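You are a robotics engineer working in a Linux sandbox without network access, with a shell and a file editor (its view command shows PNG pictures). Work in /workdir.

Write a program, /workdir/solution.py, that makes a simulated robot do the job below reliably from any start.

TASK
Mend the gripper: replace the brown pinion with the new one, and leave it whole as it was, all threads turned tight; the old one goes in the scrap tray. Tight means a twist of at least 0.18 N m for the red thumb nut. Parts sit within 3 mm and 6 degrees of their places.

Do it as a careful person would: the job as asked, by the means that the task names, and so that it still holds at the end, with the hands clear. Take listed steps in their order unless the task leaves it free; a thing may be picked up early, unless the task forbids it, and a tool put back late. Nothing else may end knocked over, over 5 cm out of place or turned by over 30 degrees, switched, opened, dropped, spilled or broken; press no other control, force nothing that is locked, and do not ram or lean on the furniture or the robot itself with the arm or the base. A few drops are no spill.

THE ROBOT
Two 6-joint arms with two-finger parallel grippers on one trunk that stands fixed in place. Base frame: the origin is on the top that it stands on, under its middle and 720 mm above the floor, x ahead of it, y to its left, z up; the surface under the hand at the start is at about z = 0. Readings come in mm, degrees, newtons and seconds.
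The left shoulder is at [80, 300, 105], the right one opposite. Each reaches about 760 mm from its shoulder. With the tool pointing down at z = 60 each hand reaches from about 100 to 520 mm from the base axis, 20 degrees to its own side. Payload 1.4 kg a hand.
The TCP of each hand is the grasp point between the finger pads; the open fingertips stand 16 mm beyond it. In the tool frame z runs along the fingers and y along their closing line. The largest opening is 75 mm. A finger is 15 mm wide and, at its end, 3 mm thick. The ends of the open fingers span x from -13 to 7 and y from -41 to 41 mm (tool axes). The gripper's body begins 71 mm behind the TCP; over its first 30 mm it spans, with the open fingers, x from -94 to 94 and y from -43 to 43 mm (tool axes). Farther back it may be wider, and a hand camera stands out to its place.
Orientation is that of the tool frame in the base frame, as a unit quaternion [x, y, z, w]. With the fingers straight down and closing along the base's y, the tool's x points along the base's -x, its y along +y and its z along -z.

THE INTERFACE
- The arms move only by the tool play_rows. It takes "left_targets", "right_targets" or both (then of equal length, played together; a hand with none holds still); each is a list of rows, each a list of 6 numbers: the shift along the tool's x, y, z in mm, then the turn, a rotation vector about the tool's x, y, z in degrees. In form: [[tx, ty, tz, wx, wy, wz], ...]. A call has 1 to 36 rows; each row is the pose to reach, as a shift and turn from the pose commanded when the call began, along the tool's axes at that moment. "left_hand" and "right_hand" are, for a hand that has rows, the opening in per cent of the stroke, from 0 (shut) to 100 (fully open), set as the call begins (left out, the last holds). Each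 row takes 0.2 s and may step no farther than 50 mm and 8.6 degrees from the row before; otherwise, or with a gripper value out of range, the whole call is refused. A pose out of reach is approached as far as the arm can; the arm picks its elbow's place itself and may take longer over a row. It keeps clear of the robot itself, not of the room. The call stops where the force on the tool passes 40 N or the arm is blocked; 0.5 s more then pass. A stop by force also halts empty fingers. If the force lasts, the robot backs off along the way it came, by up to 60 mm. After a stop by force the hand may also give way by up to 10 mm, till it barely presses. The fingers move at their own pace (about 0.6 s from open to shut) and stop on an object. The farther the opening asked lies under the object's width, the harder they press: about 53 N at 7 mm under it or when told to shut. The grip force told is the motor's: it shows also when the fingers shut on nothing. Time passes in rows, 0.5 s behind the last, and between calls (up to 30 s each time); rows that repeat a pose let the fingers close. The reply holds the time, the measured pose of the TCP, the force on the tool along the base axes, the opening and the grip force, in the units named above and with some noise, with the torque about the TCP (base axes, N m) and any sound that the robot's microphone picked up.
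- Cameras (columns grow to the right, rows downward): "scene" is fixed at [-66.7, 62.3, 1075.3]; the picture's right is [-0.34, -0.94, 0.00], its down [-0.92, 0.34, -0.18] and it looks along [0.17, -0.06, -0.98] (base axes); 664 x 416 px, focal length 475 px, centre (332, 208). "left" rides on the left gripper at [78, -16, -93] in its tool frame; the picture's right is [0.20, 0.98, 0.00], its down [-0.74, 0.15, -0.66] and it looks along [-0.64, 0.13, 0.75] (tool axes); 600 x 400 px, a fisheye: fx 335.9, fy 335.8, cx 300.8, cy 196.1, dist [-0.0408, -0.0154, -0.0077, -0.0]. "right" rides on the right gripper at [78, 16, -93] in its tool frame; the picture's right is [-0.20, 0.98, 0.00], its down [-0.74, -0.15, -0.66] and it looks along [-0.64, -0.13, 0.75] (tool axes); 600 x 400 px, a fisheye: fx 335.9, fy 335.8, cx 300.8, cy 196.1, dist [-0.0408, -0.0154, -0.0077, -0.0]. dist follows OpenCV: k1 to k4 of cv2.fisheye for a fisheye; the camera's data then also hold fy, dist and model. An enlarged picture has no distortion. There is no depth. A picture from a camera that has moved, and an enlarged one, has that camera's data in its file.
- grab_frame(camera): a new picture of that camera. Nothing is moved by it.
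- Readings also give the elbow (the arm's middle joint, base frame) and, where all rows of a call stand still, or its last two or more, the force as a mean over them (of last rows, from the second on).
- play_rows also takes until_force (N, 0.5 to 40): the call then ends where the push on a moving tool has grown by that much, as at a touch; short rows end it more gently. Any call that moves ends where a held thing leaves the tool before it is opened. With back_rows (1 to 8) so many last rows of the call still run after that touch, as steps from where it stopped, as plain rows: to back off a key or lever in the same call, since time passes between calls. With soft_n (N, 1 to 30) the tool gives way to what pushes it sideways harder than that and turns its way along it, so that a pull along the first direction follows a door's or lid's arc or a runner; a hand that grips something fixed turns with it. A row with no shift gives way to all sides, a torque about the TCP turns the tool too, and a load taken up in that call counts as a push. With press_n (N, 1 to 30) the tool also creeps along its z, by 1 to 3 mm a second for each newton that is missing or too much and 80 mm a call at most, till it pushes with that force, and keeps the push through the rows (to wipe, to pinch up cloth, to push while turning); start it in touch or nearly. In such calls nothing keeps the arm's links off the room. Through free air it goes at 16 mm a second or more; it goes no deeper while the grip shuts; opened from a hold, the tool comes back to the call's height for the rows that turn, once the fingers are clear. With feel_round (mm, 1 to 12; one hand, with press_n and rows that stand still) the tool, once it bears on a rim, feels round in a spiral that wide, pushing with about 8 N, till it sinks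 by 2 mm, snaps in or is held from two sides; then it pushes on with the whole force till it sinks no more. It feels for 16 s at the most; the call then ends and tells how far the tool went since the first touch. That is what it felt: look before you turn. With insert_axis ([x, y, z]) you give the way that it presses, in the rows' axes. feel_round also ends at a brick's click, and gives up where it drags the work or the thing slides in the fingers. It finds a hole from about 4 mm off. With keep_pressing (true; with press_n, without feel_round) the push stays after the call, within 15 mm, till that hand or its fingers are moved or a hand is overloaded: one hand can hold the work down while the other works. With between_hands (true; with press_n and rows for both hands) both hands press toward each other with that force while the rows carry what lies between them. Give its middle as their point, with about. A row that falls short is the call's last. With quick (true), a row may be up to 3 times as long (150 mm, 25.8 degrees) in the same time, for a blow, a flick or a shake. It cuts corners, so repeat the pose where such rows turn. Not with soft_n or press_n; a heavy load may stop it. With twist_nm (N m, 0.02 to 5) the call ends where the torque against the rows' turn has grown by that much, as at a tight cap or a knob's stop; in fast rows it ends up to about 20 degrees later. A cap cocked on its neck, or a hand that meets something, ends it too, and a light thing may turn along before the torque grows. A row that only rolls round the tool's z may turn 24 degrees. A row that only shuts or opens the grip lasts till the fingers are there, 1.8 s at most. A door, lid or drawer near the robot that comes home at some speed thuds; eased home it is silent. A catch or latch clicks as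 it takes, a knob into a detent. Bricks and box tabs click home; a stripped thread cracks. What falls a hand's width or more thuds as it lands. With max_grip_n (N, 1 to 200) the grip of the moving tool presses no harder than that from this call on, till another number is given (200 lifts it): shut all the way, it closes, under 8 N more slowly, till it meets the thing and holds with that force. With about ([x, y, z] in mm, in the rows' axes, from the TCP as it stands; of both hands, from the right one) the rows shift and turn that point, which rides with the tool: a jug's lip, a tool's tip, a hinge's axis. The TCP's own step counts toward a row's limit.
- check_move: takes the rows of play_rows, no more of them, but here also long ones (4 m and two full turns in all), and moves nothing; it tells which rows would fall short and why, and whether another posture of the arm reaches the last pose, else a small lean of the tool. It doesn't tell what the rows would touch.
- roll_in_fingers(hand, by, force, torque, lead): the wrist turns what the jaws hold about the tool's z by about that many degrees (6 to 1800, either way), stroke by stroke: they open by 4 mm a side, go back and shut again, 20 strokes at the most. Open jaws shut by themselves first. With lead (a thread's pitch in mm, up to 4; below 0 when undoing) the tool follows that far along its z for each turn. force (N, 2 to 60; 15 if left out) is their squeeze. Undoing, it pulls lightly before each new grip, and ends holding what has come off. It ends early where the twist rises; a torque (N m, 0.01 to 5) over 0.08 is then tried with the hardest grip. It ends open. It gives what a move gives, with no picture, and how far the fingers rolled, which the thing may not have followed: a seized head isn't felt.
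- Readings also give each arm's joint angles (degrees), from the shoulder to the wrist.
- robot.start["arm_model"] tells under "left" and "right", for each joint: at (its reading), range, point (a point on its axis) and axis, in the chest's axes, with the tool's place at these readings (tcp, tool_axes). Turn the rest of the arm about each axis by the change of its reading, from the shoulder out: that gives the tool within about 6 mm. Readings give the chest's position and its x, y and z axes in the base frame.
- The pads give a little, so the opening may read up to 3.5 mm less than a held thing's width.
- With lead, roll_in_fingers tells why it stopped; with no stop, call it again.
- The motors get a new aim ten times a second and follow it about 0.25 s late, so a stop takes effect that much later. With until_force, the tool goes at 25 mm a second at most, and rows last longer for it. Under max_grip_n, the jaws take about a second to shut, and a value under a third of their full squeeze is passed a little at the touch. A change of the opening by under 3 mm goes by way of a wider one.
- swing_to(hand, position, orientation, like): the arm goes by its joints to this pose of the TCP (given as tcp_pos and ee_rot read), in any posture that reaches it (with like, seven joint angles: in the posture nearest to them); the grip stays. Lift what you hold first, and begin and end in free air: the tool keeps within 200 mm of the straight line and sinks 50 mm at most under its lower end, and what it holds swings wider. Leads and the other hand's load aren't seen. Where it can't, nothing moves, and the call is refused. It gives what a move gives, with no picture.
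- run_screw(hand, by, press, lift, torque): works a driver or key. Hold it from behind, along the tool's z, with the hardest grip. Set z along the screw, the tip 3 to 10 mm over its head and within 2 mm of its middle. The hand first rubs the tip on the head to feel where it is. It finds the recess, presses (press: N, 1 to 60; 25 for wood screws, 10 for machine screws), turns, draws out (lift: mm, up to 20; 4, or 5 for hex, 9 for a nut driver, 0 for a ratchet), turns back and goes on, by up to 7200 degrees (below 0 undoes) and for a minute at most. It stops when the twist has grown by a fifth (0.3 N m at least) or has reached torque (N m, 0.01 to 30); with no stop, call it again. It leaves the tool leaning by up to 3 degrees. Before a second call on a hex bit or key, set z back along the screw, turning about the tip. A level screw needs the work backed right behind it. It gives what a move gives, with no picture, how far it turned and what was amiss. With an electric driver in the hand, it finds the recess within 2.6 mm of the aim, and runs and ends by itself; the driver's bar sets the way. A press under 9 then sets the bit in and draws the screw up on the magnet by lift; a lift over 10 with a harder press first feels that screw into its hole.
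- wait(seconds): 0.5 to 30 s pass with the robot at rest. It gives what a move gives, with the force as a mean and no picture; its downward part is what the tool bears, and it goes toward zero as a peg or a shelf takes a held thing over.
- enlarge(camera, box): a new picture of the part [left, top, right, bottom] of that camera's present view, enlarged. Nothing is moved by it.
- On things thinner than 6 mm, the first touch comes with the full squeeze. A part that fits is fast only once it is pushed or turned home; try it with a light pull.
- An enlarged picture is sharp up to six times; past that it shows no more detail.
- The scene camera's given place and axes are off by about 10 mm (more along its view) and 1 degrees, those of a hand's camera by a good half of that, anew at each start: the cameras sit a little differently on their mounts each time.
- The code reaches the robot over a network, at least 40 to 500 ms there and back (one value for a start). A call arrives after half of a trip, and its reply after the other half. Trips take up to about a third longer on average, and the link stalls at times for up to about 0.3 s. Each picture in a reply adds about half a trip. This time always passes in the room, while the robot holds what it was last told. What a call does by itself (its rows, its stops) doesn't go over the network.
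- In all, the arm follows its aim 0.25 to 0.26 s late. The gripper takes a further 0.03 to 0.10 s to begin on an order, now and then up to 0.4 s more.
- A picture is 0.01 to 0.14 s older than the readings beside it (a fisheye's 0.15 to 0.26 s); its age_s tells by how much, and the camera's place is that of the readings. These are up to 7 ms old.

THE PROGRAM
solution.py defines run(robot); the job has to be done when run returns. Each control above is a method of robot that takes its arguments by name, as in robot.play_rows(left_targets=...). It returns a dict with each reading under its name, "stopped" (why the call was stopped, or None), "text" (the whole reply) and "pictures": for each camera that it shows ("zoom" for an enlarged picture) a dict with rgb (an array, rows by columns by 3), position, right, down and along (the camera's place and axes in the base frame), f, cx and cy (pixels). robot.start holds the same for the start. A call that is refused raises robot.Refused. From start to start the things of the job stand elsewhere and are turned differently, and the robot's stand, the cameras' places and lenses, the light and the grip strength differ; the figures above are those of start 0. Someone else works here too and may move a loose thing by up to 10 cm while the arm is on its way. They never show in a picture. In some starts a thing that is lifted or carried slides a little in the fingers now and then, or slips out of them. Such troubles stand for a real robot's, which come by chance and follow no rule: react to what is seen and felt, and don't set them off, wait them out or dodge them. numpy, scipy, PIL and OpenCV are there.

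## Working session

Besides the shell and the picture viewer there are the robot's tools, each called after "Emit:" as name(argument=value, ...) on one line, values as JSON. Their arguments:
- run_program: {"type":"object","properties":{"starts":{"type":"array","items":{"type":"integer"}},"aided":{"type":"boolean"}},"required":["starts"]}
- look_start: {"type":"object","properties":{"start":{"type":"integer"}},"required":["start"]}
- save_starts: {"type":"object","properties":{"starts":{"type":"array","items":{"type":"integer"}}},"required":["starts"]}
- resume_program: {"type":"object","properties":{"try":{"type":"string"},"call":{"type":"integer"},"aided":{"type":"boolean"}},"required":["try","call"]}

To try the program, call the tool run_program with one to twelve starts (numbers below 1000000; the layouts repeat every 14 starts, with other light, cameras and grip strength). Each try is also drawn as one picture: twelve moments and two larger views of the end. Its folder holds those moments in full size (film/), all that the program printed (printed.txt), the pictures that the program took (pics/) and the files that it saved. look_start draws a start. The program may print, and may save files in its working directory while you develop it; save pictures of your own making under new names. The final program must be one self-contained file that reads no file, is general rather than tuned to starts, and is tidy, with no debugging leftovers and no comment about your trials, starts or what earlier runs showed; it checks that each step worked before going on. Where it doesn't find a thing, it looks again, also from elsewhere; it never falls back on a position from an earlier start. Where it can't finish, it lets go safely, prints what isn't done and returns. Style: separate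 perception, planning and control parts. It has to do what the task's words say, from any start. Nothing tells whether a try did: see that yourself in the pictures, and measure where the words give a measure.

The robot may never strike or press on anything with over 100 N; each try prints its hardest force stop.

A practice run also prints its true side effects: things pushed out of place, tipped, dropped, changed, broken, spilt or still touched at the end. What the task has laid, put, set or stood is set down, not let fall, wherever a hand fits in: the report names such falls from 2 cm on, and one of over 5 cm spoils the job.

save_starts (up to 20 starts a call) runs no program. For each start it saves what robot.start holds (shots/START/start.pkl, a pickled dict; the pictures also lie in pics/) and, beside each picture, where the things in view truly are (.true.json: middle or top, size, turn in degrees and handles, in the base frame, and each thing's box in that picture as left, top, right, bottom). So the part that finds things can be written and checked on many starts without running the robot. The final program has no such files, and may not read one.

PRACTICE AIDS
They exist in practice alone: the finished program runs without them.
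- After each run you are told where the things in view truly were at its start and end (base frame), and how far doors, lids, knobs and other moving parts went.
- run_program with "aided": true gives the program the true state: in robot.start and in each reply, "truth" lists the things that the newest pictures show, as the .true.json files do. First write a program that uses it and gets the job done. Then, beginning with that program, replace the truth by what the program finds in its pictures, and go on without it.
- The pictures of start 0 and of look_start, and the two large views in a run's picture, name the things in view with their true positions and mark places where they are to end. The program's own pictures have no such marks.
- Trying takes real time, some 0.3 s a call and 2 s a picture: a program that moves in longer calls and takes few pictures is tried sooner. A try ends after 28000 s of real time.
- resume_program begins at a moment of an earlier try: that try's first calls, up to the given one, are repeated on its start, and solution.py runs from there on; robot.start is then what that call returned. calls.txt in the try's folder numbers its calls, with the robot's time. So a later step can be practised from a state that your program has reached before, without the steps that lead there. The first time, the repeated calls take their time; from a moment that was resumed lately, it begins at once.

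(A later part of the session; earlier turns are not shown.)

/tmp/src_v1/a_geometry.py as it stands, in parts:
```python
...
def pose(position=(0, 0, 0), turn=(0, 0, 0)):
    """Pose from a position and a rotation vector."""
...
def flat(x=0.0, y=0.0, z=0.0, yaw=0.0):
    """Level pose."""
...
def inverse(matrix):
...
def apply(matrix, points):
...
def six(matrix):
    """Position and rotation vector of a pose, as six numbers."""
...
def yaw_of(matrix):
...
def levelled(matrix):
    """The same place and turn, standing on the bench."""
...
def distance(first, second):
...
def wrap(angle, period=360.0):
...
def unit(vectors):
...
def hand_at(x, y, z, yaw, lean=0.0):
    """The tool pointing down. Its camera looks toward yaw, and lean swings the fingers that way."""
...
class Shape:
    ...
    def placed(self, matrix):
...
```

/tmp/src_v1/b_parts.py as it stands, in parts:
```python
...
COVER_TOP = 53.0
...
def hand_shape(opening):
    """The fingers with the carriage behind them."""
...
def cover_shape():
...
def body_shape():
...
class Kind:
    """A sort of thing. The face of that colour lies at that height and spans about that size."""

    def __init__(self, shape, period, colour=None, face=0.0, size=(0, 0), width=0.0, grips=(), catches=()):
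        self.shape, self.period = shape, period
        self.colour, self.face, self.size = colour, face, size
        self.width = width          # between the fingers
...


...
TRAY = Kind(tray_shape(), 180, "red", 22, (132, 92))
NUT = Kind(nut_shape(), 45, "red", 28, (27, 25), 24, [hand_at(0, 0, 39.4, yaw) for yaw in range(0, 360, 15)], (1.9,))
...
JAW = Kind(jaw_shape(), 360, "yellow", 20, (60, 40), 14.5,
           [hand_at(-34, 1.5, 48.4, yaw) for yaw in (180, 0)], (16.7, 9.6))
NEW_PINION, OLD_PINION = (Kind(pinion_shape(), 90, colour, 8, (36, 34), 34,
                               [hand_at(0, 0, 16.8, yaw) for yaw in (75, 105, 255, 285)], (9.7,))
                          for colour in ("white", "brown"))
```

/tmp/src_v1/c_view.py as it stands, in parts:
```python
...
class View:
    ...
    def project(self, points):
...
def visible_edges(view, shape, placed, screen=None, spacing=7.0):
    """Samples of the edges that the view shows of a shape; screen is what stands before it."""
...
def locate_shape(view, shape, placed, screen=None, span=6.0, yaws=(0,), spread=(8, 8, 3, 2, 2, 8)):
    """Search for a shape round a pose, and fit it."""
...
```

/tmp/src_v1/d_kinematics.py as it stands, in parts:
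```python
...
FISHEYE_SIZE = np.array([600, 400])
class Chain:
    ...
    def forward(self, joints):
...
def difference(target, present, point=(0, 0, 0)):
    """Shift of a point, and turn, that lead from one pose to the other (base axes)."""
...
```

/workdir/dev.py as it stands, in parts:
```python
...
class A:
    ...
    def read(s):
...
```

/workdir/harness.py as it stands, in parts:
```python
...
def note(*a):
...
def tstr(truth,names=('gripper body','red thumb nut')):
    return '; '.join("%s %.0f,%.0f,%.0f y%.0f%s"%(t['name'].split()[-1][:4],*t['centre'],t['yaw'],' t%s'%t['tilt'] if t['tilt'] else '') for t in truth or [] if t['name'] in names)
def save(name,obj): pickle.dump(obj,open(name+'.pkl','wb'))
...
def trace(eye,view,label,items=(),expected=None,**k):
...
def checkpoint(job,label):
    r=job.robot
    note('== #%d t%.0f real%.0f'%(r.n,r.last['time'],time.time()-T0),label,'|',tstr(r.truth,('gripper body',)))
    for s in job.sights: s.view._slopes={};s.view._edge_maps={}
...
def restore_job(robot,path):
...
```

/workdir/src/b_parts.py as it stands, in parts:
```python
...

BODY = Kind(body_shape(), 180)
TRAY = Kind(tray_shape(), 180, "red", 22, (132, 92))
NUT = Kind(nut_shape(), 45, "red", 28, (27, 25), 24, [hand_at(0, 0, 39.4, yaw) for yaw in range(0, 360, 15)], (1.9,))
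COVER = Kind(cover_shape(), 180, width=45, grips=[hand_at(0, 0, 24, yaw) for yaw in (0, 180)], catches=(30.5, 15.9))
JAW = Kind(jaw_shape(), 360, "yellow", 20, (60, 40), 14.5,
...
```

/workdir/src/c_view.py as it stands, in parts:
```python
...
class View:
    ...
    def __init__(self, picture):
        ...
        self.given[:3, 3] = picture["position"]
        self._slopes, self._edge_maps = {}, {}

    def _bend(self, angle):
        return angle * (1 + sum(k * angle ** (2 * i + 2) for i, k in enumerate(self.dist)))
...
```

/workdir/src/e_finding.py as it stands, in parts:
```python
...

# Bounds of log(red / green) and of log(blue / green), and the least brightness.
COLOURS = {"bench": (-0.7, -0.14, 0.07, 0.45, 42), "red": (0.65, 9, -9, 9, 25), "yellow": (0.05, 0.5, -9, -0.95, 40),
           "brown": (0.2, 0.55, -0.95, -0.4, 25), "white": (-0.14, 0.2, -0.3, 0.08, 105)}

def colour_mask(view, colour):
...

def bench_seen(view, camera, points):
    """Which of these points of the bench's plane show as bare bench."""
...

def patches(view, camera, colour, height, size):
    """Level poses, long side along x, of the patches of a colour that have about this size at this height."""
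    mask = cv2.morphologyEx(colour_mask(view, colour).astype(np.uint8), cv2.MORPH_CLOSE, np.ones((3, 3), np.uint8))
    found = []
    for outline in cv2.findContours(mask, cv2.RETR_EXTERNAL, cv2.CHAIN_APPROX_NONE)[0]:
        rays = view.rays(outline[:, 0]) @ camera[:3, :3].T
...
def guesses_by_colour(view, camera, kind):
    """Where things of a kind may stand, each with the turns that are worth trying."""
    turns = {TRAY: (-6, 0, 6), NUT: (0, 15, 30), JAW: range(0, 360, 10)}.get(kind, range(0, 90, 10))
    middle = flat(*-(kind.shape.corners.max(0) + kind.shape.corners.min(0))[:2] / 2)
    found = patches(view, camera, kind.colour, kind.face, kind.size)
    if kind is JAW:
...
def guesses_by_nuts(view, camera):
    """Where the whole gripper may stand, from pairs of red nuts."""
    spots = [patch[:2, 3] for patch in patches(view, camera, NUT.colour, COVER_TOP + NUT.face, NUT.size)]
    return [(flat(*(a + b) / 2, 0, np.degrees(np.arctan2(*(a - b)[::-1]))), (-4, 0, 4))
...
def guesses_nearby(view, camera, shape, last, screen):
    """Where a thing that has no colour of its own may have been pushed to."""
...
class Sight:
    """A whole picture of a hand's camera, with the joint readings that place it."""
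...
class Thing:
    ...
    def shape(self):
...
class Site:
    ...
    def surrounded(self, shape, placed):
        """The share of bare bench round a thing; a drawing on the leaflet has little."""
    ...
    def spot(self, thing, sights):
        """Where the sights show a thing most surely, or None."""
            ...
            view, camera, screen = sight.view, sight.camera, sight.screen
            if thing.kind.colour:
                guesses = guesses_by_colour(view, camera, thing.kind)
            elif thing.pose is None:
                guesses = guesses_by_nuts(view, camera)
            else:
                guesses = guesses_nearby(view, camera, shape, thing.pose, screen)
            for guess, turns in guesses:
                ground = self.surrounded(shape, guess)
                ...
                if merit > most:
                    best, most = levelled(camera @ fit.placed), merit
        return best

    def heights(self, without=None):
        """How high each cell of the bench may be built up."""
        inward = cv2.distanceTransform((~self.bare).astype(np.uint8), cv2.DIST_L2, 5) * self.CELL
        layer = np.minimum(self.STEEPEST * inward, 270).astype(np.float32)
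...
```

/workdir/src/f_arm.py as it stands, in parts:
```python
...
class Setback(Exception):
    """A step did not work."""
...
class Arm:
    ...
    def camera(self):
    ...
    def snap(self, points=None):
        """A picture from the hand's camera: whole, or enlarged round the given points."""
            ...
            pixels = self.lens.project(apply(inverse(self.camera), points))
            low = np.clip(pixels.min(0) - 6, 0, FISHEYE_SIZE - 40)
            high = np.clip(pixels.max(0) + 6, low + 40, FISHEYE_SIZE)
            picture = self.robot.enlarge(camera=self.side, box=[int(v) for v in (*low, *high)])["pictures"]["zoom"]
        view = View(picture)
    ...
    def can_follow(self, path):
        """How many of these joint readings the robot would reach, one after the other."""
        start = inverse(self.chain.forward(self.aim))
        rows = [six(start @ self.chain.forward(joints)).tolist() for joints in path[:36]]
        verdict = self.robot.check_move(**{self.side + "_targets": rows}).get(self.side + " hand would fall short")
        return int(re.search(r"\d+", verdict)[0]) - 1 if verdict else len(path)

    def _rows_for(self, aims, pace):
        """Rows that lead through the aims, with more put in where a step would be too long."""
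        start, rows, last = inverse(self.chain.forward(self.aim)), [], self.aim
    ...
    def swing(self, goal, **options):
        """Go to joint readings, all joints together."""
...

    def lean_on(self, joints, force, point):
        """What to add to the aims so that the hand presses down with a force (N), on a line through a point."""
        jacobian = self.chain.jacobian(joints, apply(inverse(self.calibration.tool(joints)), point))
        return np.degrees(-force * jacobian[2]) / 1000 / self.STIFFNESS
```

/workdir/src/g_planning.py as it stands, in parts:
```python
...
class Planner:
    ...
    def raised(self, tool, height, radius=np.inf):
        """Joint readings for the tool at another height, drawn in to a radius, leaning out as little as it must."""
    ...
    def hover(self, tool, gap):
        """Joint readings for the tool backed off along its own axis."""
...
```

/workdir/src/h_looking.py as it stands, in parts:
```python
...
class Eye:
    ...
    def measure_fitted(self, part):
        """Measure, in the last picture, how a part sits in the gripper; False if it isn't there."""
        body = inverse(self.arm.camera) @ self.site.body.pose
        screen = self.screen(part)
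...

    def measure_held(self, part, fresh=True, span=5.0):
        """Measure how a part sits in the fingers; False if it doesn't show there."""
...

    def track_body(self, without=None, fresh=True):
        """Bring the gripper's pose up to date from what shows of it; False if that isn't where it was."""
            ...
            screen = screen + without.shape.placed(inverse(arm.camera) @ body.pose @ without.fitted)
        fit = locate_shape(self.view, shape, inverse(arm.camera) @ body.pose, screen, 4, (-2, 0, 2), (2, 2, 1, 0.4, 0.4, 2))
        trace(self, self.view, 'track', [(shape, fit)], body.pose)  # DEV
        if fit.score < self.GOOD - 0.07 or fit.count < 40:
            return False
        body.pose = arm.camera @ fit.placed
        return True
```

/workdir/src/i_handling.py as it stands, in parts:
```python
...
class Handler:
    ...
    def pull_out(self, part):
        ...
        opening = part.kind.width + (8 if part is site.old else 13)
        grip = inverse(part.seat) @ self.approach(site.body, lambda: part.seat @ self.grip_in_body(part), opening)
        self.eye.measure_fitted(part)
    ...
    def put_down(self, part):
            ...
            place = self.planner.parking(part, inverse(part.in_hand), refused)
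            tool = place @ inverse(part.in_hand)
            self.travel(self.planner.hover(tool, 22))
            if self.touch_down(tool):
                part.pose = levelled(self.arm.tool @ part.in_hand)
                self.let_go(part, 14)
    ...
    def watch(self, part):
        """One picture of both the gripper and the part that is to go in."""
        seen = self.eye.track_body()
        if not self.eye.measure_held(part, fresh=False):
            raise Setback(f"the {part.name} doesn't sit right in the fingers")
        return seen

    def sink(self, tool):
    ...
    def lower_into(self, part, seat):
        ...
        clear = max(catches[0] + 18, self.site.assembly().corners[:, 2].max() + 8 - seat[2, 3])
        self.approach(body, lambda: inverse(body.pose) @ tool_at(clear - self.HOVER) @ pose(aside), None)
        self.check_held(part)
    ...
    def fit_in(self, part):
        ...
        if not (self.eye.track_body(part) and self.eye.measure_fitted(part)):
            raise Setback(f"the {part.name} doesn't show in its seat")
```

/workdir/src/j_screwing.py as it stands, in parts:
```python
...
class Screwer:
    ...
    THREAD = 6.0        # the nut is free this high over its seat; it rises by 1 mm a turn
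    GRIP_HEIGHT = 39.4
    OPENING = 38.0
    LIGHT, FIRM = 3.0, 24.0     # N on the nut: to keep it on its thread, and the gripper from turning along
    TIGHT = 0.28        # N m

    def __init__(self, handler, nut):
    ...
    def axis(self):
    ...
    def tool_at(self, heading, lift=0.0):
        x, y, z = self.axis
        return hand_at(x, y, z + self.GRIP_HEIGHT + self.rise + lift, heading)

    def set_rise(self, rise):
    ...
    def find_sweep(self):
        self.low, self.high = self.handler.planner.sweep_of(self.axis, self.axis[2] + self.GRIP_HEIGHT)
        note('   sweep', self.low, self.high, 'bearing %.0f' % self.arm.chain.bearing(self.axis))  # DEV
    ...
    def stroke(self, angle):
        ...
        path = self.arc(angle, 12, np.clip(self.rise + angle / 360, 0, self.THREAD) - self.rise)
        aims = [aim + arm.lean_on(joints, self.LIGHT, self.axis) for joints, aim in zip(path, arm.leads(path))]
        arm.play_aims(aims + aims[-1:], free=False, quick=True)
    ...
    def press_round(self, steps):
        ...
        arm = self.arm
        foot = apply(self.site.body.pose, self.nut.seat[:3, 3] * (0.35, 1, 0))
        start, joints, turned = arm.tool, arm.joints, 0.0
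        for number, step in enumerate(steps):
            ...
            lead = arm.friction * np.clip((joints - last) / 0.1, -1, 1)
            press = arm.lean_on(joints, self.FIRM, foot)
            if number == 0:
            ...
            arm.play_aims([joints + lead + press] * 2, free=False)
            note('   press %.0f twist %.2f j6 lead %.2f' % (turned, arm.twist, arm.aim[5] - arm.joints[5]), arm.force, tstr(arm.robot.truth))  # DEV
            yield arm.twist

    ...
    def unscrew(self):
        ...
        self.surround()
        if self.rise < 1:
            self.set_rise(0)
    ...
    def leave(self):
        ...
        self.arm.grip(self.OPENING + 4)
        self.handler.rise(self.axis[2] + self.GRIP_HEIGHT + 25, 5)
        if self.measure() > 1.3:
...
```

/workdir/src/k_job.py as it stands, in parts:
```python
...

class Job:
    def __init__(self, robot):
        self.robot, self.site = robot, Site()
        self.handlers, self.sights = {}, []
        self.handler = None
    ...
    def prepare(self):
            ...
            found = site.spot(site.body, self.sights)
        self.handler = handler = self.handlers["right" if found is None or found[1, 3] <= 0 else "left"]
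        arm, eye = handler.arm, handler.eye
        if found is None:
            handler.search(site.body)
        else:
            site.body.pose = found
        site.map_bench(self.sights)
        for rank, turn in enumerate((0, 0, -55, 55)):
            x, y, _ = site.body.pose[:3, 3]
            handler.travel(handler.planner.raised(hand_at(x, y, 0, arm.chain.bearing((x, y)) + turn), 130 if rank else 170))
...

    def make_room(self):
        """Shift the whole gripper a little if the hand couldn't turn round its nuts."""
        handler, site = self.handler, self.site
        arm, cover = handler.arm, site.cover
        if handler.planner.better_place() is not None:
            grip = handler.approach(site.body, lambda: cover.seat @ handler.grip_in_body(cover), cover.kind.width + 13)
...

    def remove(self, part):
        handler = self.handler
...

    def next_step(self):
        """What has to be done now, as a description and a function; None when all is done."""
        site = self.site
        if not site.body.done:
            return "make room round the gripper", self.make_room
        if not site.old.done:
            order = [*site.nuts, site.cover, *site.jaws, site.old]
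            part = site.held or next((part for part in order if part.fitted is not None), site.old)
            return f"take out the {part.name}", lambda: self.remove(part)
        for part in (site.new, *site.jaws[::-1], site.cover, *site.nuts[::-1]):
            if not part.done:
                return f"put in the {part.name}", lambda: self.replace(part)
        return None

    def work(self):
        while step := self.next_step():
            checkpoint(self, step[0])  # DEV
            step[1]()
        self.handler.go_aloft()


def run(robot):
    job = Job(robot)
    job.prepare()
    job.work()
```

View /tmp/m.png

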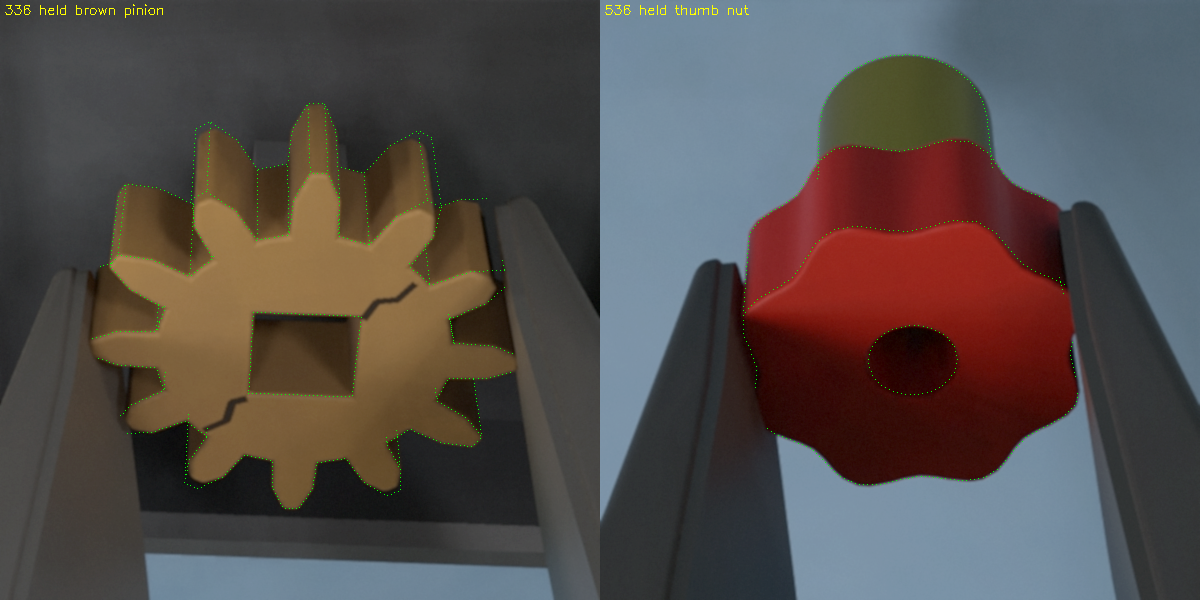

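```bash
cd /workdir && cat > /tmp/ed.py <<'E'
def sub(path,old,new,cnt=1):
    path='/workdir/src/'+path
    s=open(path).read(); assert old in s,(path,old); open(path,'w').write(s.replace(old,new,cnt))
def between(path,a,b,new):
    path='/workdir/src/'+path
    s=open(path).read(); i=s.index(a); j=s.index(b,i) if b else len(s); open(path,'w').write(s[:i]+new+s[j:])
E
python3 - <<'E'
import sys; sys.path.insert(0,'/tmp')
from ed import *
# parts
sub('b_parts.py','BODY = Kind(body_shape(), 180)','BODY = Kind(body_shape(), 180, "grey", 40, (144, 72))')
sub('b_parts.py','hand_at(0, 0, 39.4, yaw)','hand_at(0, 0, 36, yaw)')
sub('b_parts.py','COVER = Kind(cover_shape(), 180, width=45, grips=[hand_at(0, 0, 24, yaw) for yaw in (0, 180)], catches=(30.5, 15.9))',
 'COVER = Kind(cover_shape(), 360, "grey", 8, (140, 62), 45, [hand_at(0, 0, 24, yaw) for yaw in (0, 180)], (30.5, 15.9))')
# view
sub('c_view.py','''        self._slopes, self._edge_maps = {}, {}

''','''        self.forget()

    def forget(self):
        """Drop the working copies of the picture."""
        self._slopes, self._edge_maps = {}, {}

''')
# finding
sub('e_finding.py','''"white": (-0.14, 0.2, -0.3, 0.08, 105)}''','''"white": (-0.14, 0.2, -0.3, 0.08, 105),
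           "grey": (-0.16, 0.2, -0.3, 0.25, 0)}''')
sub('e_finding.py','''    turns = {TRAY: (-6, 0, 6), NUT: (0, 15, 30), JAW: range(0, 360, 10)}.get(kind, range(0, 90, 10))
''','''    turns = {NUT: (0, 15, 30), NEW_PINION: range(0, 30, 10), OLD_PINION: range(0, 30, 10)}.get(kind, (-6, 0, 6))
''')
sub('e_finding.py','''            if thing.kind.colour:
                guesses = guesses_by_colour(view, camera, thing.kind)
            elif thing.pose is None:
                guesses = guesses_by_nuts(view, camera)
            else:
                guesses = guesses_nearby(view, camera, shape, thing.pose, screen)
''','''            guesses = guesses_by_colour(view, camera, thing.kind)
            if thing is self.body:
                guesses += guesses_by_nuts(view, camera)
            if thing.kind.colour == "grey" and thing.pose is not None:
                guesses += guesses_nearby(view, camera, shape, thing.pose, screen)
''')
sub('e_finding.py','''                    best, most = levelled(camera @ fit.placed), merit
        return best
''','''                    best, most = levelled(camera @ fit.placed), merit
            view.forget()
        if best is not None and thing.pose is not None and thing.kind.colour == "grey":
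            best = best @ flat(yaw=180 * (abs(wrap(yaw_of(best) - yaw_of(thing.pose))) > 90))
        return best
''')
# arm
sub('f_arm.py','''            low = np.clip(pixels.min(0) - 6, 0, FISHEYE_SIZE - 40)
            high = np.clip(pixels.max(0) + 6, low + 40, FISHEYE_SIZE)
''','''            middle, half = (pixels.max(0) + pixels.min(0)) / 2, np.maximum(np.ptp(pixels, axis=0) / 2 + 6, 65)
            low = np.clip(middle - half, 0, FISHEYE_SIZE - 130)
            high = np.clip(middle + half, low + 130, FISHEYE_SIZE)
''')
sub('f_arm.py','''        start = inverse(self.chain.forward(self.aim))
        rows = [six(start @ self.chain.forward(joints)).tolist() for joints in path[:36]]
        verdict = self.robot.check_move(**{self.side + "_targets": rows}).get(self.side + " hand would fall short")
''','''        start = inverse(self.chain.forward(self.aim))
        rows = np.array([six(start @ self.chain.forward(joints)) for joints in path[:36]])
        for last, row in zip(rows, rows[1:]):
            if np.linalg.norm(row[3:] - last[3:]) > 180:    # past half a turn, go on the same way round
                row[3:] -= 360 * unit(row[3:])
        verdict = self.robot.check_move(**{self.side + "_targets": rows.tolist()}).get(self.side + " hand would fall short")
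''')
sub('f_arm.py','''        """What to add to the aims so that the hand presses down with a force (N), on a line through a point."""
        jacobian = self.chain.jacobian(joints, apply(inverse(self.calibration.tool(joints)), point))
        return np.degrees(-force * jacobian[2]) / 1000 / self.STIFFNESS''','''        """What to add to the aims so that the fingertips push with a force (N, base axes)."""
        return np.degrees(force @ self.chain.jacobian(joints, (0, 0, 11))[:3]) / 1000 / self.STIFFNESS''')
sub('f_arm.py','def lean_on(self, joints, force, point):','def lean_on(self, joints, force):')
# looking
sub('h_looking.py','''        fit = locate_shape(self.view, shape, inverse(arm.camera) @ body.pose, screen, 4, (-2, 0, 2), (2, 2, 1, 0.4, 0.4, 2))
        trace(self, self.view, 'track', [(shape, fit)], body.pose)  # DEV
        if fit.score < self.GOOD - 0.07 or fit.count < 40:
            return False
        body.pose = arm.camera @ fit.placed
        return True
''','''        for span, turns, least in ((4, (-2, 0, 2), self.GOOD - 0.07), (16, range(-15, 16, 3), self.GOOD)):
            fit = locate_shape(self.view, shape, inverse(arm.camera) @ body.pose, screen, span, turns, (2, 2, 1, 0.4, 0.4, 2))
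            trace(self, self.view, 'track', [(shape, fit)], body.pose)  # DEV
            if fit.score >= least and fit.count >= 40:
                body.pose = arm.camera @ fit.placed
                return True
        return False
''')
between('h_looking.py','    def measure_held(','    def track_body(','''    def measure_held(self, part, fresh=True):
        """Measure how a part sits in the fingers; False if it doesn't show there."""
        arm = self.arm
        if fresh:
            self.view = arm.snap(apply(arm.tool @ part.in_hand, part.shape.corners * 1.2))
        mount = arm.calibration.mount()
        screen = hand_shape(arm.opening + 1).placed(inverse(mount))
        turns = (-15, 0, 15) if part.kind is NUT else (-5, 0, 5)
        slides = [pose((0, 0, 10 + sunk), (0, swung, 0)) @ flat(z=-10) for sunk in (0, 4) for swung in (0, 10, -10, 22, -22)]
        for tried in (slides[:1], slides[1:]):
            fit = max((locate_shape(self.view, part.shape, inverse(mount) @ slide @ part.in_hand, screen, 5, turns,
                                    (3, 3, 3, 3, 3, 6)) for slide in tried), key=lambda fit: fit.score)
            trace(self, self.view, 'held ' + part.name, [(part.shape, fit)], arm.tool @ part.in_hand)  # DEV
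            if fit.score >= self.GOOD:
                part.in_hand = mount @ fit.placed
                return True
        return False

''')
# handling
sub('i_handling.py','''            tool = place @ inverse(part.in_hand)
            self.travel(self.planner.hover(tool, 22))
            if self.touch_down(tool):
''','''            self.travel(self.planner.hover(place @ inverse(part.in_hand), 22))
            self.check_held(part)
            tool = place @ inverse(part.in_hand)
            if self.touch_down(tool):
''')
sub('i_handling.py','''        seen = self.eye.track_body()
        if not self.eye.measure_held(part, fresh=False):
            raise Setback(f"the {part.name} doesn't sit right in the fingers")
        return seen
''','''        if not self.eye.track_body():
            raise Setback("the gripper isn't where it was")
        if not self.eye.measure_held(part, fresh=False):
            raise Setback(f"the {part.name} doesn't sit right in the fingers")
''')
sub('i_handling.py','''            raise Setback(f"the {part.name} doesn't show in its seat")
''','''            raise Setback(f"the {part.name} doesn't show in its seat")
        off = six(inverse(part.seat) @ part.fitted)
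        if np.linalg.norm(off[:3]) > 2.6 or np.abs(off[3:]).max() > 5:
            raise Setback(f"the {part.name} sits askew")

    def get_clear(self):
        """After a setback: let go of what isn't being carried, and back off."""
        arm, held = self.arm, self.site.held
        if held:
            arm.grip(0)
            if abs(arm.opening - held.kind.width) > 5:
                held.pose, held.in_hand, held = levelled(arm.tool @ held.in_hand), None, None
        if not held and arm.reply[arm.side + "_gripper_force"] > 5:
            arm.grip(min(arm.opening + 10, arm.FULL_OPENING))
        start = arm.tool
        self.rise(start[2, 3] + 12, 3)
        arm.swing(self.planner.raised(start, max(start[2, 3] + 25, 125)))

    def find_again(self, part):
        """Find out where a part that isn't held has got to: into its seat, or onto the bench."""
        site = self.site
        last, part.pose, part.fitted = part.pose, None, None
        if last is None or distance(last, site.body.pose) < 90:
            self.approach(site.body, lambda: flat(z=20) @ part.seat @ self.grip_in_body(part), None)
            part.fitted = part.seat
            if self.eye.measure_fitted(part):
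                return
        part.pose, part.fitted = last or site.body.pose, None
        self.search(part)
'''.replace("last or site.body.pose","site.body.pose if last is None else last"))
# screwing
sub('j_screwing.py','''    GRIP_HEIGHT = 39.4
''','''    LOWEST = 92.4       # height of the tool at which the fingertips clear the jaws
''')
sub('j_screwing.py','''        x, y, z = self.axis
        return hand_at(x, y, z + self.GRIP_HEIGHT + self.rise + lift, heading)
''','''        x, y, z = self.axis
        return hand_at(x, y, z + max(self.LOWEST - COVER_TOP, NUT.grips[0][2, 3] + self.rise) + lift, heading)
''')
sub('j_screwing.py','sweep_of(self.axis, self.axis[2] + self.GRIP_HEIGHT)','sweep_of(self.axis, self.LOWEST)')
sub('j_screwing.py','self.handler.rise(self.axis[2] + self.GRIP_HEIGHT + 25, 5)','self.handler.rise(self.LOWEST + 25, 5)')
sub('j_screwing.py','arm.lean_on(joints, self.LIGHT, self.axis)','arm.lean_on(joints, np.array([0, 0, -self.LIGHT]))')
sub('j_screwing.py','''        foot = apply(self.site.body.pose, self.nut.seat[:3, 3] * (0.35, 1, 0))
''','''        push = self.FIRM * (self.site.body.pose[:3, :3] @ (-self.SLANT * np.sign(self.nut.seat[0, 3]), 0, -1))
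''')
sub('j_screwing.py','arm.lean_on(joints, self.FIRM, foot)','arm.lean_on(joints, push)')
sub('j_screwing.py','''    TIGHT = 0.28        # N m
''','''    SLANT = 0.3         # of the firm push, so that it aims between the gripper's feet
    TIGHT = 0.30        # N m
''')
sub('j_screwing.py','LIGHT, FIRM = 3.0, 24.0 ','LIGHT, FIRM = 3.0, 27.0 ')
sub('j_screwing.py',"arm.force, tstr(arm.robot.truth))  # DEV\n            yield","arm.force, arm.reply[arm.side + '_ft_torque'], difference(start, arm.tool)[:5], tstr(arm.robot.truth))  # DEV\n            yield")
sub('j_screwing.py',"if self.rise < 1:","if self.rise < 1.2:")
# job
between('k_job.py','    def next_step(',None,'''    def next_step(self):
        """What has to be done now: a description, a function and the thing to call it with; None when all is done."""
        site = self.site
        if not site.body.done:
            return "make room round the gripper", self.make_room, site.body
        if not site.old.done:
            order = [*site.nuts, site.cover, *site.jaws, site.old]
            part = site.held or next((part for part in order if part.fitted is not None), site.old)
            return f"take out the {part.name}", self.remove, part
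        for part in (site.new, *site.jaws[::-1], site.cover, *site.nuts[::-1]):
            if not part.done:
                return f"put in the {part.name}", self.replace, part
        return None

    def recover(self, thing):
        """Get the hand clear after a setback, and see again where the part in work is."""
        self.handler.get_clear()
        if thing is not self.site.body and thing.in_hand is None:
            self.handler.find_again(thing)

    def work(self):
        """Do step after step; a step that fails is tried again, a few times."""
        setbacks, troubled = {}, None
        while step := self.next_step():
            description, action, thing = step
            checkpoint(self, description)  # DEV
            try:
                if troubled:
                    self.recover(troubled)
                    troubled = None
                else:
                    action(thing)
            except (Setback, self.robot.Refused) as trouble:
                note('!! setback', description, '|', trouble, '|', tstr(self.robot.truth, None))  # DEV
                troubled = troubled or thing
                setbacks[thing, action] = setbacks.get((thing, action), 0) + 1
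                if setbacks[thing, action] > self.PATIENCE:
                    raise Setback(f"could not {description}: {trouble}") from trouble
        self.handler.go_aloft()


def run(robot):
    job = Job(robot)
    job.prepare()
    job.work()
''')
sub('k_job.py','class Job:\n','class Job:\n    PATIENCE = 4    # setbacks that one step may have\n\n')
sub('k_job.py','def make_room(self):','def make_room(self, body):')
sub('k_job.py','''        handler, site = self.handler, self.site
        arm, cover = handler.arm, site.cover
''','''        handler, cover = self.handler, self.site.cover
        arm = handler.arm
''')
s=open('/workdir/src/k_job.py').read();a=s.index('def make_room');b=s.index('    def remove')
s=s[:a]+s[a:b].replace('site.body.','body.').replace('approach(site.body','approach(body')+s[b:]
open('/workdir/src/k_job.py','w').write(s)
sub('k_job.py','''        handler = self.handler
        if part.fitted is None and part.in_hand is None:
            grip = handler.grip_in_body(part)
''','''        handler = self.handler
        if part.fitted is not None and part.kind is not NUT:
            if handler.sits_right(part):
                part.done = True
                return
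            handler.pull_out(part)
        if part.fitted is None and part.in_hand is None:
            grip = handler.grip_in_body(part)
''')
sub('i_handling.py','''        off = six(inverse(part.seat) @ part.fitted)
        if np.linalg.norm(off[:3]) > 2.6 or np.abs(off[3:]).max() > 5:
            raise Setback(f"the {part.name} sits askew")
''','''        if not self.sits_right(part):
            raise Setback(f"the {part.name} sits askew")

    @staticmethod
    def sits_right(part):
        off = six(inverse(part.seat) @ part.fitted)
        return np.linalg.norm(off[:3]) < 2.6 and np.abs(off[3:]).max() < 5
''')
E
sed -i "s/for t in truth or \[\] if t\['name'\] in names)/for t in truth or [] if (t['name'] in names if names else 'centre' in t and t['name']!='leaflet'))/; s/tstr(r.truth,('gripper body',))/tstr(r.truth,None)/" harness.py
cat > /tmp/q.py <<'E'
import sys; sys.path.insert(0,'/workdir')
from harness import *
import harness
from k_job import *
import e_finding
e_finding.note=lambda *a: print(*a)
class R: start=None;Refused=Exception
class Fake:
    start={};Refused=Exception
job=restore_job(Fake(),'022_start4/st350.pkl');site=job.site;arm=job.handler.arm
S=[]
with open('runs/022_start4/views.pkl','rb') as f:
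    while True:
        try: d=pickle.load(f)
        except EOFError: break
        if d['n']>372 and d['kind']=='sweep': S.append(Sight(d['view'],arm.calibration,d['joints'],0,d['w']))
for th in (site.body,site.cover):
    t=time.time();p=site.spot(th,S);print(th.name,None if p is None else (p[:2,3],yaw_of(p)),'%.1fs'%(time.time()-t))
E
python3 /tmp/q.py
```

```text
   spot gripper 0.44 s0.44 n105 g0.94 [110.83  82.47   1.47]
   spot gripper 0.25 s0.25 n128 g0.85 [115.27  35.6   -0.1 ]
   spot gripper 0.00 s0.00 n0 g0.73 [ 277.88 -466.26   -0.  ]
   spot gripper 0.24 s0.31 n120 g0.60 [ 306.84 -255.01    0.7 ]
   spot gripper 0.17 s0.19 n106 g1.00 [ 215.67 -219.5     0.01]
   spot gripper 0.27 s0.32 n115 g0.81 [ 280.16 -428.74   -2.02]
   spot gripper 0.38 s0.38 n158 g0.92 [ 268.9  -240.24    4.75]
   spot gripper 0.22 s0.27 n118 g0.65 [ 302.99 -410.9    -5.65]
   spot gripper 0.35 s0.35 n146 g0.92 [ 270.39 -241.01    0.25]
   spot gripper 0.35 s0.35 n146 g0.92 [ 270.39 -241.03    0.36]
   spot gripper 0.26 s0.26 n167 g0.81 [ 282.3  -246.66    0.01]
   spot gripper 0.15 s0.15 n156 g1.00 [ 205.45 -461.3     2.36]
   spot gripper 0.26 s0.29 n166 g0.73 [  70.64 -366.07    2.06]
   spot gripper 0.26 s0.31 n124 g0.67 [ 273.82 -273.83   -0.49]
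   spot gripper 0.46 s0.46 n87 g1.00 [ 199.85 -191.1    -0.7 ]
   spot gripper 0.16 s0.16 n147 g1.00 [ 188.74 -458.68    0.05]
   spot gripper 0.47 s0.47 n86 g1.00 [ 199.41 -191.71    0.4 ]
   spot gripper 0.33 s0.33 n96 g0.98 [ 184.75 -182.72    1.41]
   spot gripper 0.24 s0.24 n107 g0.90 [ 269.17 -448.39   -2.21]
gripper None 4.3s
   spot cover 0.10 s0.37 n25 g1.00 [ 189.84 -270.66   -0.69]
   spot cover 0.14 s0.34 n40 g1.00 [ 224.35 -148.14   -0.74]
   spot cover 0.38 s0.63 n59 g1.00 [ 205.88 -153.11   -3.43]
   spot cover 0.23 s0.23 n108 g0.85 [109.8  44.8   2.3]
   spot cover 0.78 s0.78 n113 g1.00 [ 208.14 -152.27    1.  ]
   spot cover 0.78 s0.78 n113 g1.00 [ 208.14 -152.27    0.99]
   spot cover 0.78 s0.78 n113 g1.00 [ 208.14 -152.27    1.  ]
   spot cover 0.74 s0.74 n122 g1.00 [ 210.11 -153.07    0.25]
   spot cover 0.74 s0.74 n122 g1.00 [ 210.09 -153.05    0.15]
   spot cover 0.74 s0.74 n122 g1.00 [ 210.13 -153.11    0.4 ]
   spot cover 0.46 s0.46 n103 g1.00 [ 208.54 -151.34   -2.11]
   spot cover 0.45 s0.45 n99 g1.00 [ 204.98 -150.36   -0.78]
   spot cover 0.66 s0.66 n108 g1.00 [ 211.66 -154.88    0.35]
   spot cover 0.00 s0.73 n39 g1.00 [ 210.94 -155.93   -2.16]
   spot cover 0.00 s0.69 n38 g1.00 [ 212.23 -160.01    2.02]
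   spot cover 0.00 s0.71 n38 g1.00 [ 210.59 -155.67   -2.84]
   spot cover 0.66 s0.66 n63 g1.00 [ 209.23 -160.56   -1.1 ]
   spot cover 0.70 s0.70 n63 g1.00 [ 210.27 -157.67   -4.86]
   spot cover 0.67 s0.67 n64 g1.00 [ 209.48 -159.99   -1.7 ]
   spot cover 0.22 s0.25 n93 g0.71 [ 114.86 -191.09   -0.23]
cover (array([ 208.14, -152.27]), 49.30754595008929) 3.5s
```

```bash
cd /workdir && cat > /tmp/q2.py <<'E'
exec(open('/tmp/q.py').read().split('for th in')[0])
from tools import *
ims=[]
for s in S[1:4]:
    v=s.view;true=flat(269,-210,0,-95)
    fit=locate_shape(v,BODY.shape,inverse(s.camera)@true,s.screen,8,(-4,0,4),(10,10,10,3,3,8))
    print(fit.score,fit.count,len(visible_edges(v,BODY.shape,fit.placed)[0]),(s.camera@fit.placed)[:3,3],site.surrounded(BODY.shape,true))
    c=v.project(fit.placed[:3,3]).astype(int);x0=np.clip(c[0]-100,0,400);y0=np.clip(c[1]-100,0,200)
    im=overlay(v,[(BODY.shape,fit.placed)],s.screen,gain=1.4,scale=2)
    ims.append(im[2*y0:2*y0+400,2*x0:2*x0+400])
    m=colour_mask(v,'grey');ims.append(cv2.resize((m[y0:y0+200,x0:x0+200,None]*v.rgb[y0:y0+200,x0:x0+200,::-1]*1.5+~m[y0:y0+200,x0:x0+200,None]*np.array([120,0,120])).clip(0,255).astype(np.uint8),None,fx=2,fy=2))
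    px=v.project(apply(fit.placed,[(55,15,44),(-55,15,44),(20,0,28),(0,60,0),(0,-60,0)])).astype(int).clip(0,(599,399));print([tuple(int(k) for k in v.rgb[y,x]) for x,y in px])
sheet(ims[::2]+ims[1::2],'/tmp/m.png',3)
E
python3 /tmp/q2.py
```

```text
0.5628192118843195 124 172 [ 270.17 -209.76    0.33] 0.9791666666666666
[(39, 38, 34), (48, 50, 52), (46, 45, 41), (157, 150, 139), (51, 66, 81)]
0.6732845072585787 151 151 [ 272.12 -211.24    1.61] 0.9791666666666666
[(47, 47, 48), (51, 53, 55), (41, 42, 44), (150, 143, 133), (42, 56, 69)]
0.6917324432879329 141 141 [ 272.35 -212.67    1.1 ] 0.9791666666666666
[(42, 44, 43), (39, 41, 41), (35, 35, 37), (107, 101, 90), (30, 41, 52)]
```

View /tmp/m.png

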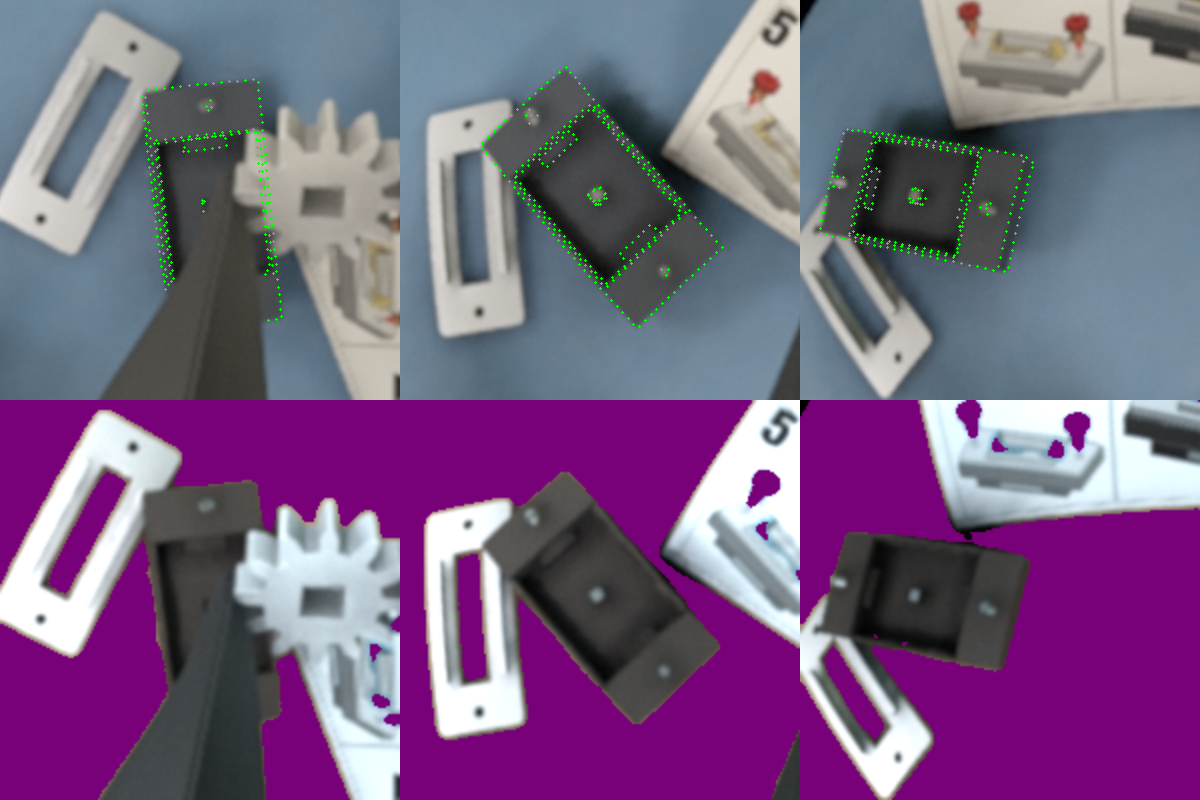

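```bash
cd /workdir && python3 - <<'E'
import sys; sys.path.insert(0,'/tmp')
from ed import *
between('e_finding.py','# Bounds of log','def bench_seen','''# Bounds of log(red / green), of log(blue / green) and of the brightness.
COLOURS = {"bench": ((-0.7, -0.14), (0.07, 0.45), (42, 999)), "red": ((0.65, 9), (-9, 9), (25, 999)),
           "yellow": ((0.05, 0.5), (-9, -0.95), (40, 999)), "brown": ((0.2, 0.55), (-0.95, -0.4), (25, 999)),
           "white": ((-0.14, 0.2), (-0.3, 0.08), (105, 999)), "grey": ((-0.16, 0.2), (-0.3, 0.25), (0, 999)),
           "dark": ((-0.16, 0.2), (-0.3, 0.25), (0, 85))}


def colour_mask(view, colour):
    red, green, blue = cv2.split(cv2.GaussianBlur(view.rgb.astype(np.float32), (0, 0), 0.8) + 4)
    measures = np.log(red / green), np.log(blue / green), (red + green + blue) / 3
    return np.all([(least < measure) & (measure < most) for measure, (least, most) in zip(measures, COLOURS[colour])], 0)


''')
sub('e_finding.py','found = patches(view, camera, kind.colour, kind.face, kind.size)','found = [patch for colour in kind.colours for patch in patches(view, camera, colour, kind.face, kind.size)]')
sub('e_finding.py','patches(view, camera, NUT.colour,','patches(view, camera, "red",')
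sub('e_finding.py','if thing.kind.colour == "grey" and thing.pose is not None:','if "grey" in thing.kind.colours and thing.pose is not None:')
sub('e_finding.py','thing.pose is not None and thing.kind.colour == "grey":','thing.pose is not None and "grey" in thing.kind.colours:')
sub('b_parts.py','period, colour=None, face=0.0, size=(0, 0), width','period, colours, face, size, width')
sub('b_parts.py','self.colour, self.face, self.size = colour, face, size','self.colours, self.face, self.size = colours.split(), face, size')
sub('b_parts.py','180, "grey", 40','180, "grey dark", 40')
sub('b_parts.py','360, "grey", 8','360, "grey white", 8')
sub('b_parts.py','The face of that colour lies','A patch of one of its colours lies')
E
python3 /tmp/q.py | grep -v "spot.* 0\.[0-4]"; grep -n "\.colour\b" src/*.py; python3 mkdev.py; cat >> harness.py <<'E'
import cv2 as _cv2; _cv2.setNumThreads(1)
E
sed -i '1s/.*/import os; os.environ["OPENBLAS_NUM_THREADS"]="1"\nimport sys,pickle,time/' harness.py; sed -i "s/note('== #%d t%.0f real%.0f'%(r.n,r.last\['time'\],time.time()-T0)/note('== #%d t%.0f real%.0f cpu%.0f mem%.0f'%(r.n,r.last['time'],time.time()-T0,time.process_time(),__import__('resource').getrusage(0).ru_maxrss\/1e3)/" harness.py; head -3 harness.py; grep -n "== #" harness.py; df -h /workdir | tail -1; du -sh runs/022_start4 runs/023_start4; sed -n 14,62p src/k_job.py
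```

```text
gripper None 4.6s
   spot cover 0.78 s0.78 n113 g1.00 [ 208.14 -152.27    0.99]
   spot cover 0.78 s0.78 n113 g1.00 [ 208.14 -152.27    1.  ]
   spot cover 0.78 s0.78 n113 g1.00 [ 208.14 -152.27    0.99]
   spot cover 0.78 s0.78 n113 g1.00 [ 208.14 -152.27    1.  ]
   spot cover 0.67 s0.67 n105 g1.00 [ 211.65 -154.05   -0.83]
   spot cover 0.66 s0.66 n63 g1.00 [ 209.23 -160.56   -1.1 ]
   spot cover 0.66 s0.66 n62 g1.00 [ 209.88 -159.02   -2.97]
   spot cover 0.70 s0.70 n63 g1.00 [ 210.27 -157.67   -4.86]
   spot cover 0.67 s0.67 n64 g1.00 [ 209.48 -159.99   -1.7 ]
cover (array([ 208.14, -152.27]), 49.30754595008929) 3.8s
import os; os.environ["OPENBLAS_NUM_THREADS"]="1"
import sys,pickle,time
sys.path.insert(0,'/workdir/src')
51:    note('== #%d t%.0f real%.0f cpu%.0f mem%.0f'%(r.n,r.last['time'],time.time()-T0,time.process_time(),__import__('resource').getrusage(0).ru_maxrss/1e3),label,'|',tstr(r.truth,None))
/dev/vda        252G  3.4G   78G   5% /
147M	runs/022_start4
139M	runs/023_start4
        self.handlers, self.sights = {}, []
        self.handler = None

    def survey(self, side):
        """Lift one hand from where it starts and look over its side of the bench."""
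        arm = Arm(self.robot, side)
        self.handlers[side] = handler = Handler(arm, self.site)
        x, y, z = arm.tool[:3, 3] - 70 * arm.chain.outward(arm.tool[:3, 3])
        arm.move(hand_at(x, y, z + 12, heading_of(arm.tool)))
        self.sights += handler.eye.sweep()
        self.site.map_bench(self.sights)

    def prepare(self):
        """Find the things, choose the hand and learn its errors by looking at the gripper from several sides."""
        site = self.site
        self.survey("right")
        found = site.spot(site.body, self.sights)
        if found is None or found[1, 3] > 0:
            self.survey("left")
            found = site.spot(site.body, self.sights)
        self.handler = handler = self.handlers["right" if found is None or found[1, 3] <= 0 else "left"]
        arm, eye = handler.arm, handler.eye
        if found is None:
            handler.search(site.body)
        else:
            site.body.pose = found
        site.map_bench(self.sights)
        for rank, turn in enumerate((0, 0, -55, 55)):
            x, y, _ = site.body.pose[:3, 3]
            handler.travel(handler.planner.raised(hand_at(x, y, 0, arm.chain.bearing((x, y)) + turn), 130 if rank else 170))
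            if rank == 0:
                eye.check_fingers()
                arm.grip(arm.FULL_OPENING)
                site.body.pose, last = None, site.body.pose
                found = site.spot(site.body, [eye.whole()])
                site.body.pose = last if found is None else found
            if not eye.close_look(site.body, again=rank > 0):
                raise Setback("the gripper doesn't show clearly")
        note('cal', arm.calibration.state, 'friction', arm.friction)  # DEV
        sights = [sight for sight in self.sights if sight.calibration is arm.calibration]
        site.map_bench(sights)
        for thing in (site.tray, site.new):
            thing.pose = site.spot(thing, sights)
            if thing.pose is None:
                thing.pose = site.spot(thing, self.sights)
            if thing.pose is None:
                handler.search(thing)
        site.map_bench(sights)
```

```bash
cd /workdir && cat > /tmp/q2.py <<'E'
exec(open('/tmp/q.py').read().split('for th in')[0])
for s in S[1:4]:
    v,camera=s.view,s.camera
    mask = cv2.morphologyEx(colour_mask(v,'dark').astype(np.uint8), cv2.MORPH_CLOSE, np.ones((3, 3), np.uint8))
    for outline in cv2.findContours(mask, cv2.RETR_EXTERNAL, cv2.CHAIN_APPROX_NONE)[0]:
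        rays = v.rays(outline[:, 0]) @ camera[:3, :3].T
        if len(rays)<100: continue
        points = camera[:2, 3] + rays[:, :2] * (40 - camera[2, 3]) / rays[:, 2:]
        print(len(rays),np.round(rays[:,2].max(),2),[np.round(x) for x in cv2.minAreaRect(points.astype(np.float32))])
    print()
E
python3 /tmp/q2.py
```

```text
104 -0.5 [array([-269., -444.]), array([169.,  64.]), np.float64(39.0)]
425 -0.78 [array([  47., -297.]), array([115., 208.]), np.float64(0.0)]
205 -0.65 [array([ 537., -315.]), array([122.,  92.]), np.float64(72.0)]
145 -0.99 [array([ 206., -151.]), array([73., 15.]), np.float64(53.0)]
1808 -0.43 [array([ 444., -460.]), array([395., 681.]), np.float64(58.0)]
131 -0.64 [array([ 622., -186.]), array([93., 43.]), np.float64(84.0)]
328 -0.74 [array([-1.,  5.]), array([ 97., 146.]), np.float64(63.0)]
175 -0.63 [array([610., -45.]), array([153.,   7.]), np.float64(89.0)]
227 -0.85 [array([120.,  19.]), array([102.,  44.]), np.float64(5.0)]

105 -0.52 [array([-274., -234.]), array([160.,  63.]), np.float64(4.0)]
150 -0.15 [array([  624., -2082.]), array([ 159., 1157.]), np.float64(13.0)]
2454 -0.38 [array([ 308., -672.]), array([ 430., 1030.]), np.float64(23.0)]
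123 -0.91 [array([ 376., -362.]), array([60., 23.]), np.float64(85.0)]
179 -0.94 [array([ 212., -161.]), array([73., 17.]), np.float64(50.0)]
125 -0.97 [array([ 317., -249.]), array([73., 20.]), np.float64(83.0)]
401 -0.94 [array([ 250., -206.]), array([148., 114.]), np.float64(86.0)]
196 -0.79 [array([ 508., -270.]), array([103.,  74.]), np.float64(78.0)]

101 -0.01 [array([-10713., -23349.]), array([44674.,   387.]), np.float64(64.0)]
158 -0.5 [array([-180.,  -47.]), array([ 66., 197.]), np.float64(59.0)]
542 -0.77 [array([  31., -305.]), array([176., 161.]), np.float64(90.0)]
1474 -0.43 [array([  40., -719.]), array([657., 392.]), np.float64(79.0)]
149 -0.83 [array([ 210., -170.]), array([72., 25.]), np.float64(49.0)]
212 -0.95 [array([ 267., -472.]), array([53., 54.]), np.float64(9.0)]
563 -0.83 [array([ 250., -208.]), array([148., 176.]), np.float64(79.0)]
670 -0.41 [array([  297., -1026.]), array([175., 623.]), np.float64(90.0)]
112 -0.89 [array([ 343., -263.]), array([73.,  9.]), np.float64(88.0)]
260 -0.89 [array([ 379., -398.]), array([ 44., 144.]), np.float64(9.0)]
```

```bash
cd /workdir && python3 - <<'E'
import sys; sys.path.insert(0,'/tmp')
from ed import *
sub('e_finding.py','''    found = []
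    for outline in cv2.findContours(''','''    if colour == "dark":    # the blurred outline of any light thing passes for dark
        mask = cv2.morphologyEx(mask, cv2.MORPH_OPEN, np.ones((7, 7), np.uint8))
    found = []
    for outline in cv2.findContours(''')
E
python3 /tmp/q.py | grep -v "spot.* 0\.[0-4]" | grep gripper
```

```text
   spot gripper 0.67 s0.67 n151 g0.98 [ 271.81 -211.23    1.41]
   spot gripper 0.71 s0.71 n143 g0.96 [ 272.45 -212.46    0.52]
gripper (array([ 272.45, -212.46]), 85.07990786753706) 4.8s
```

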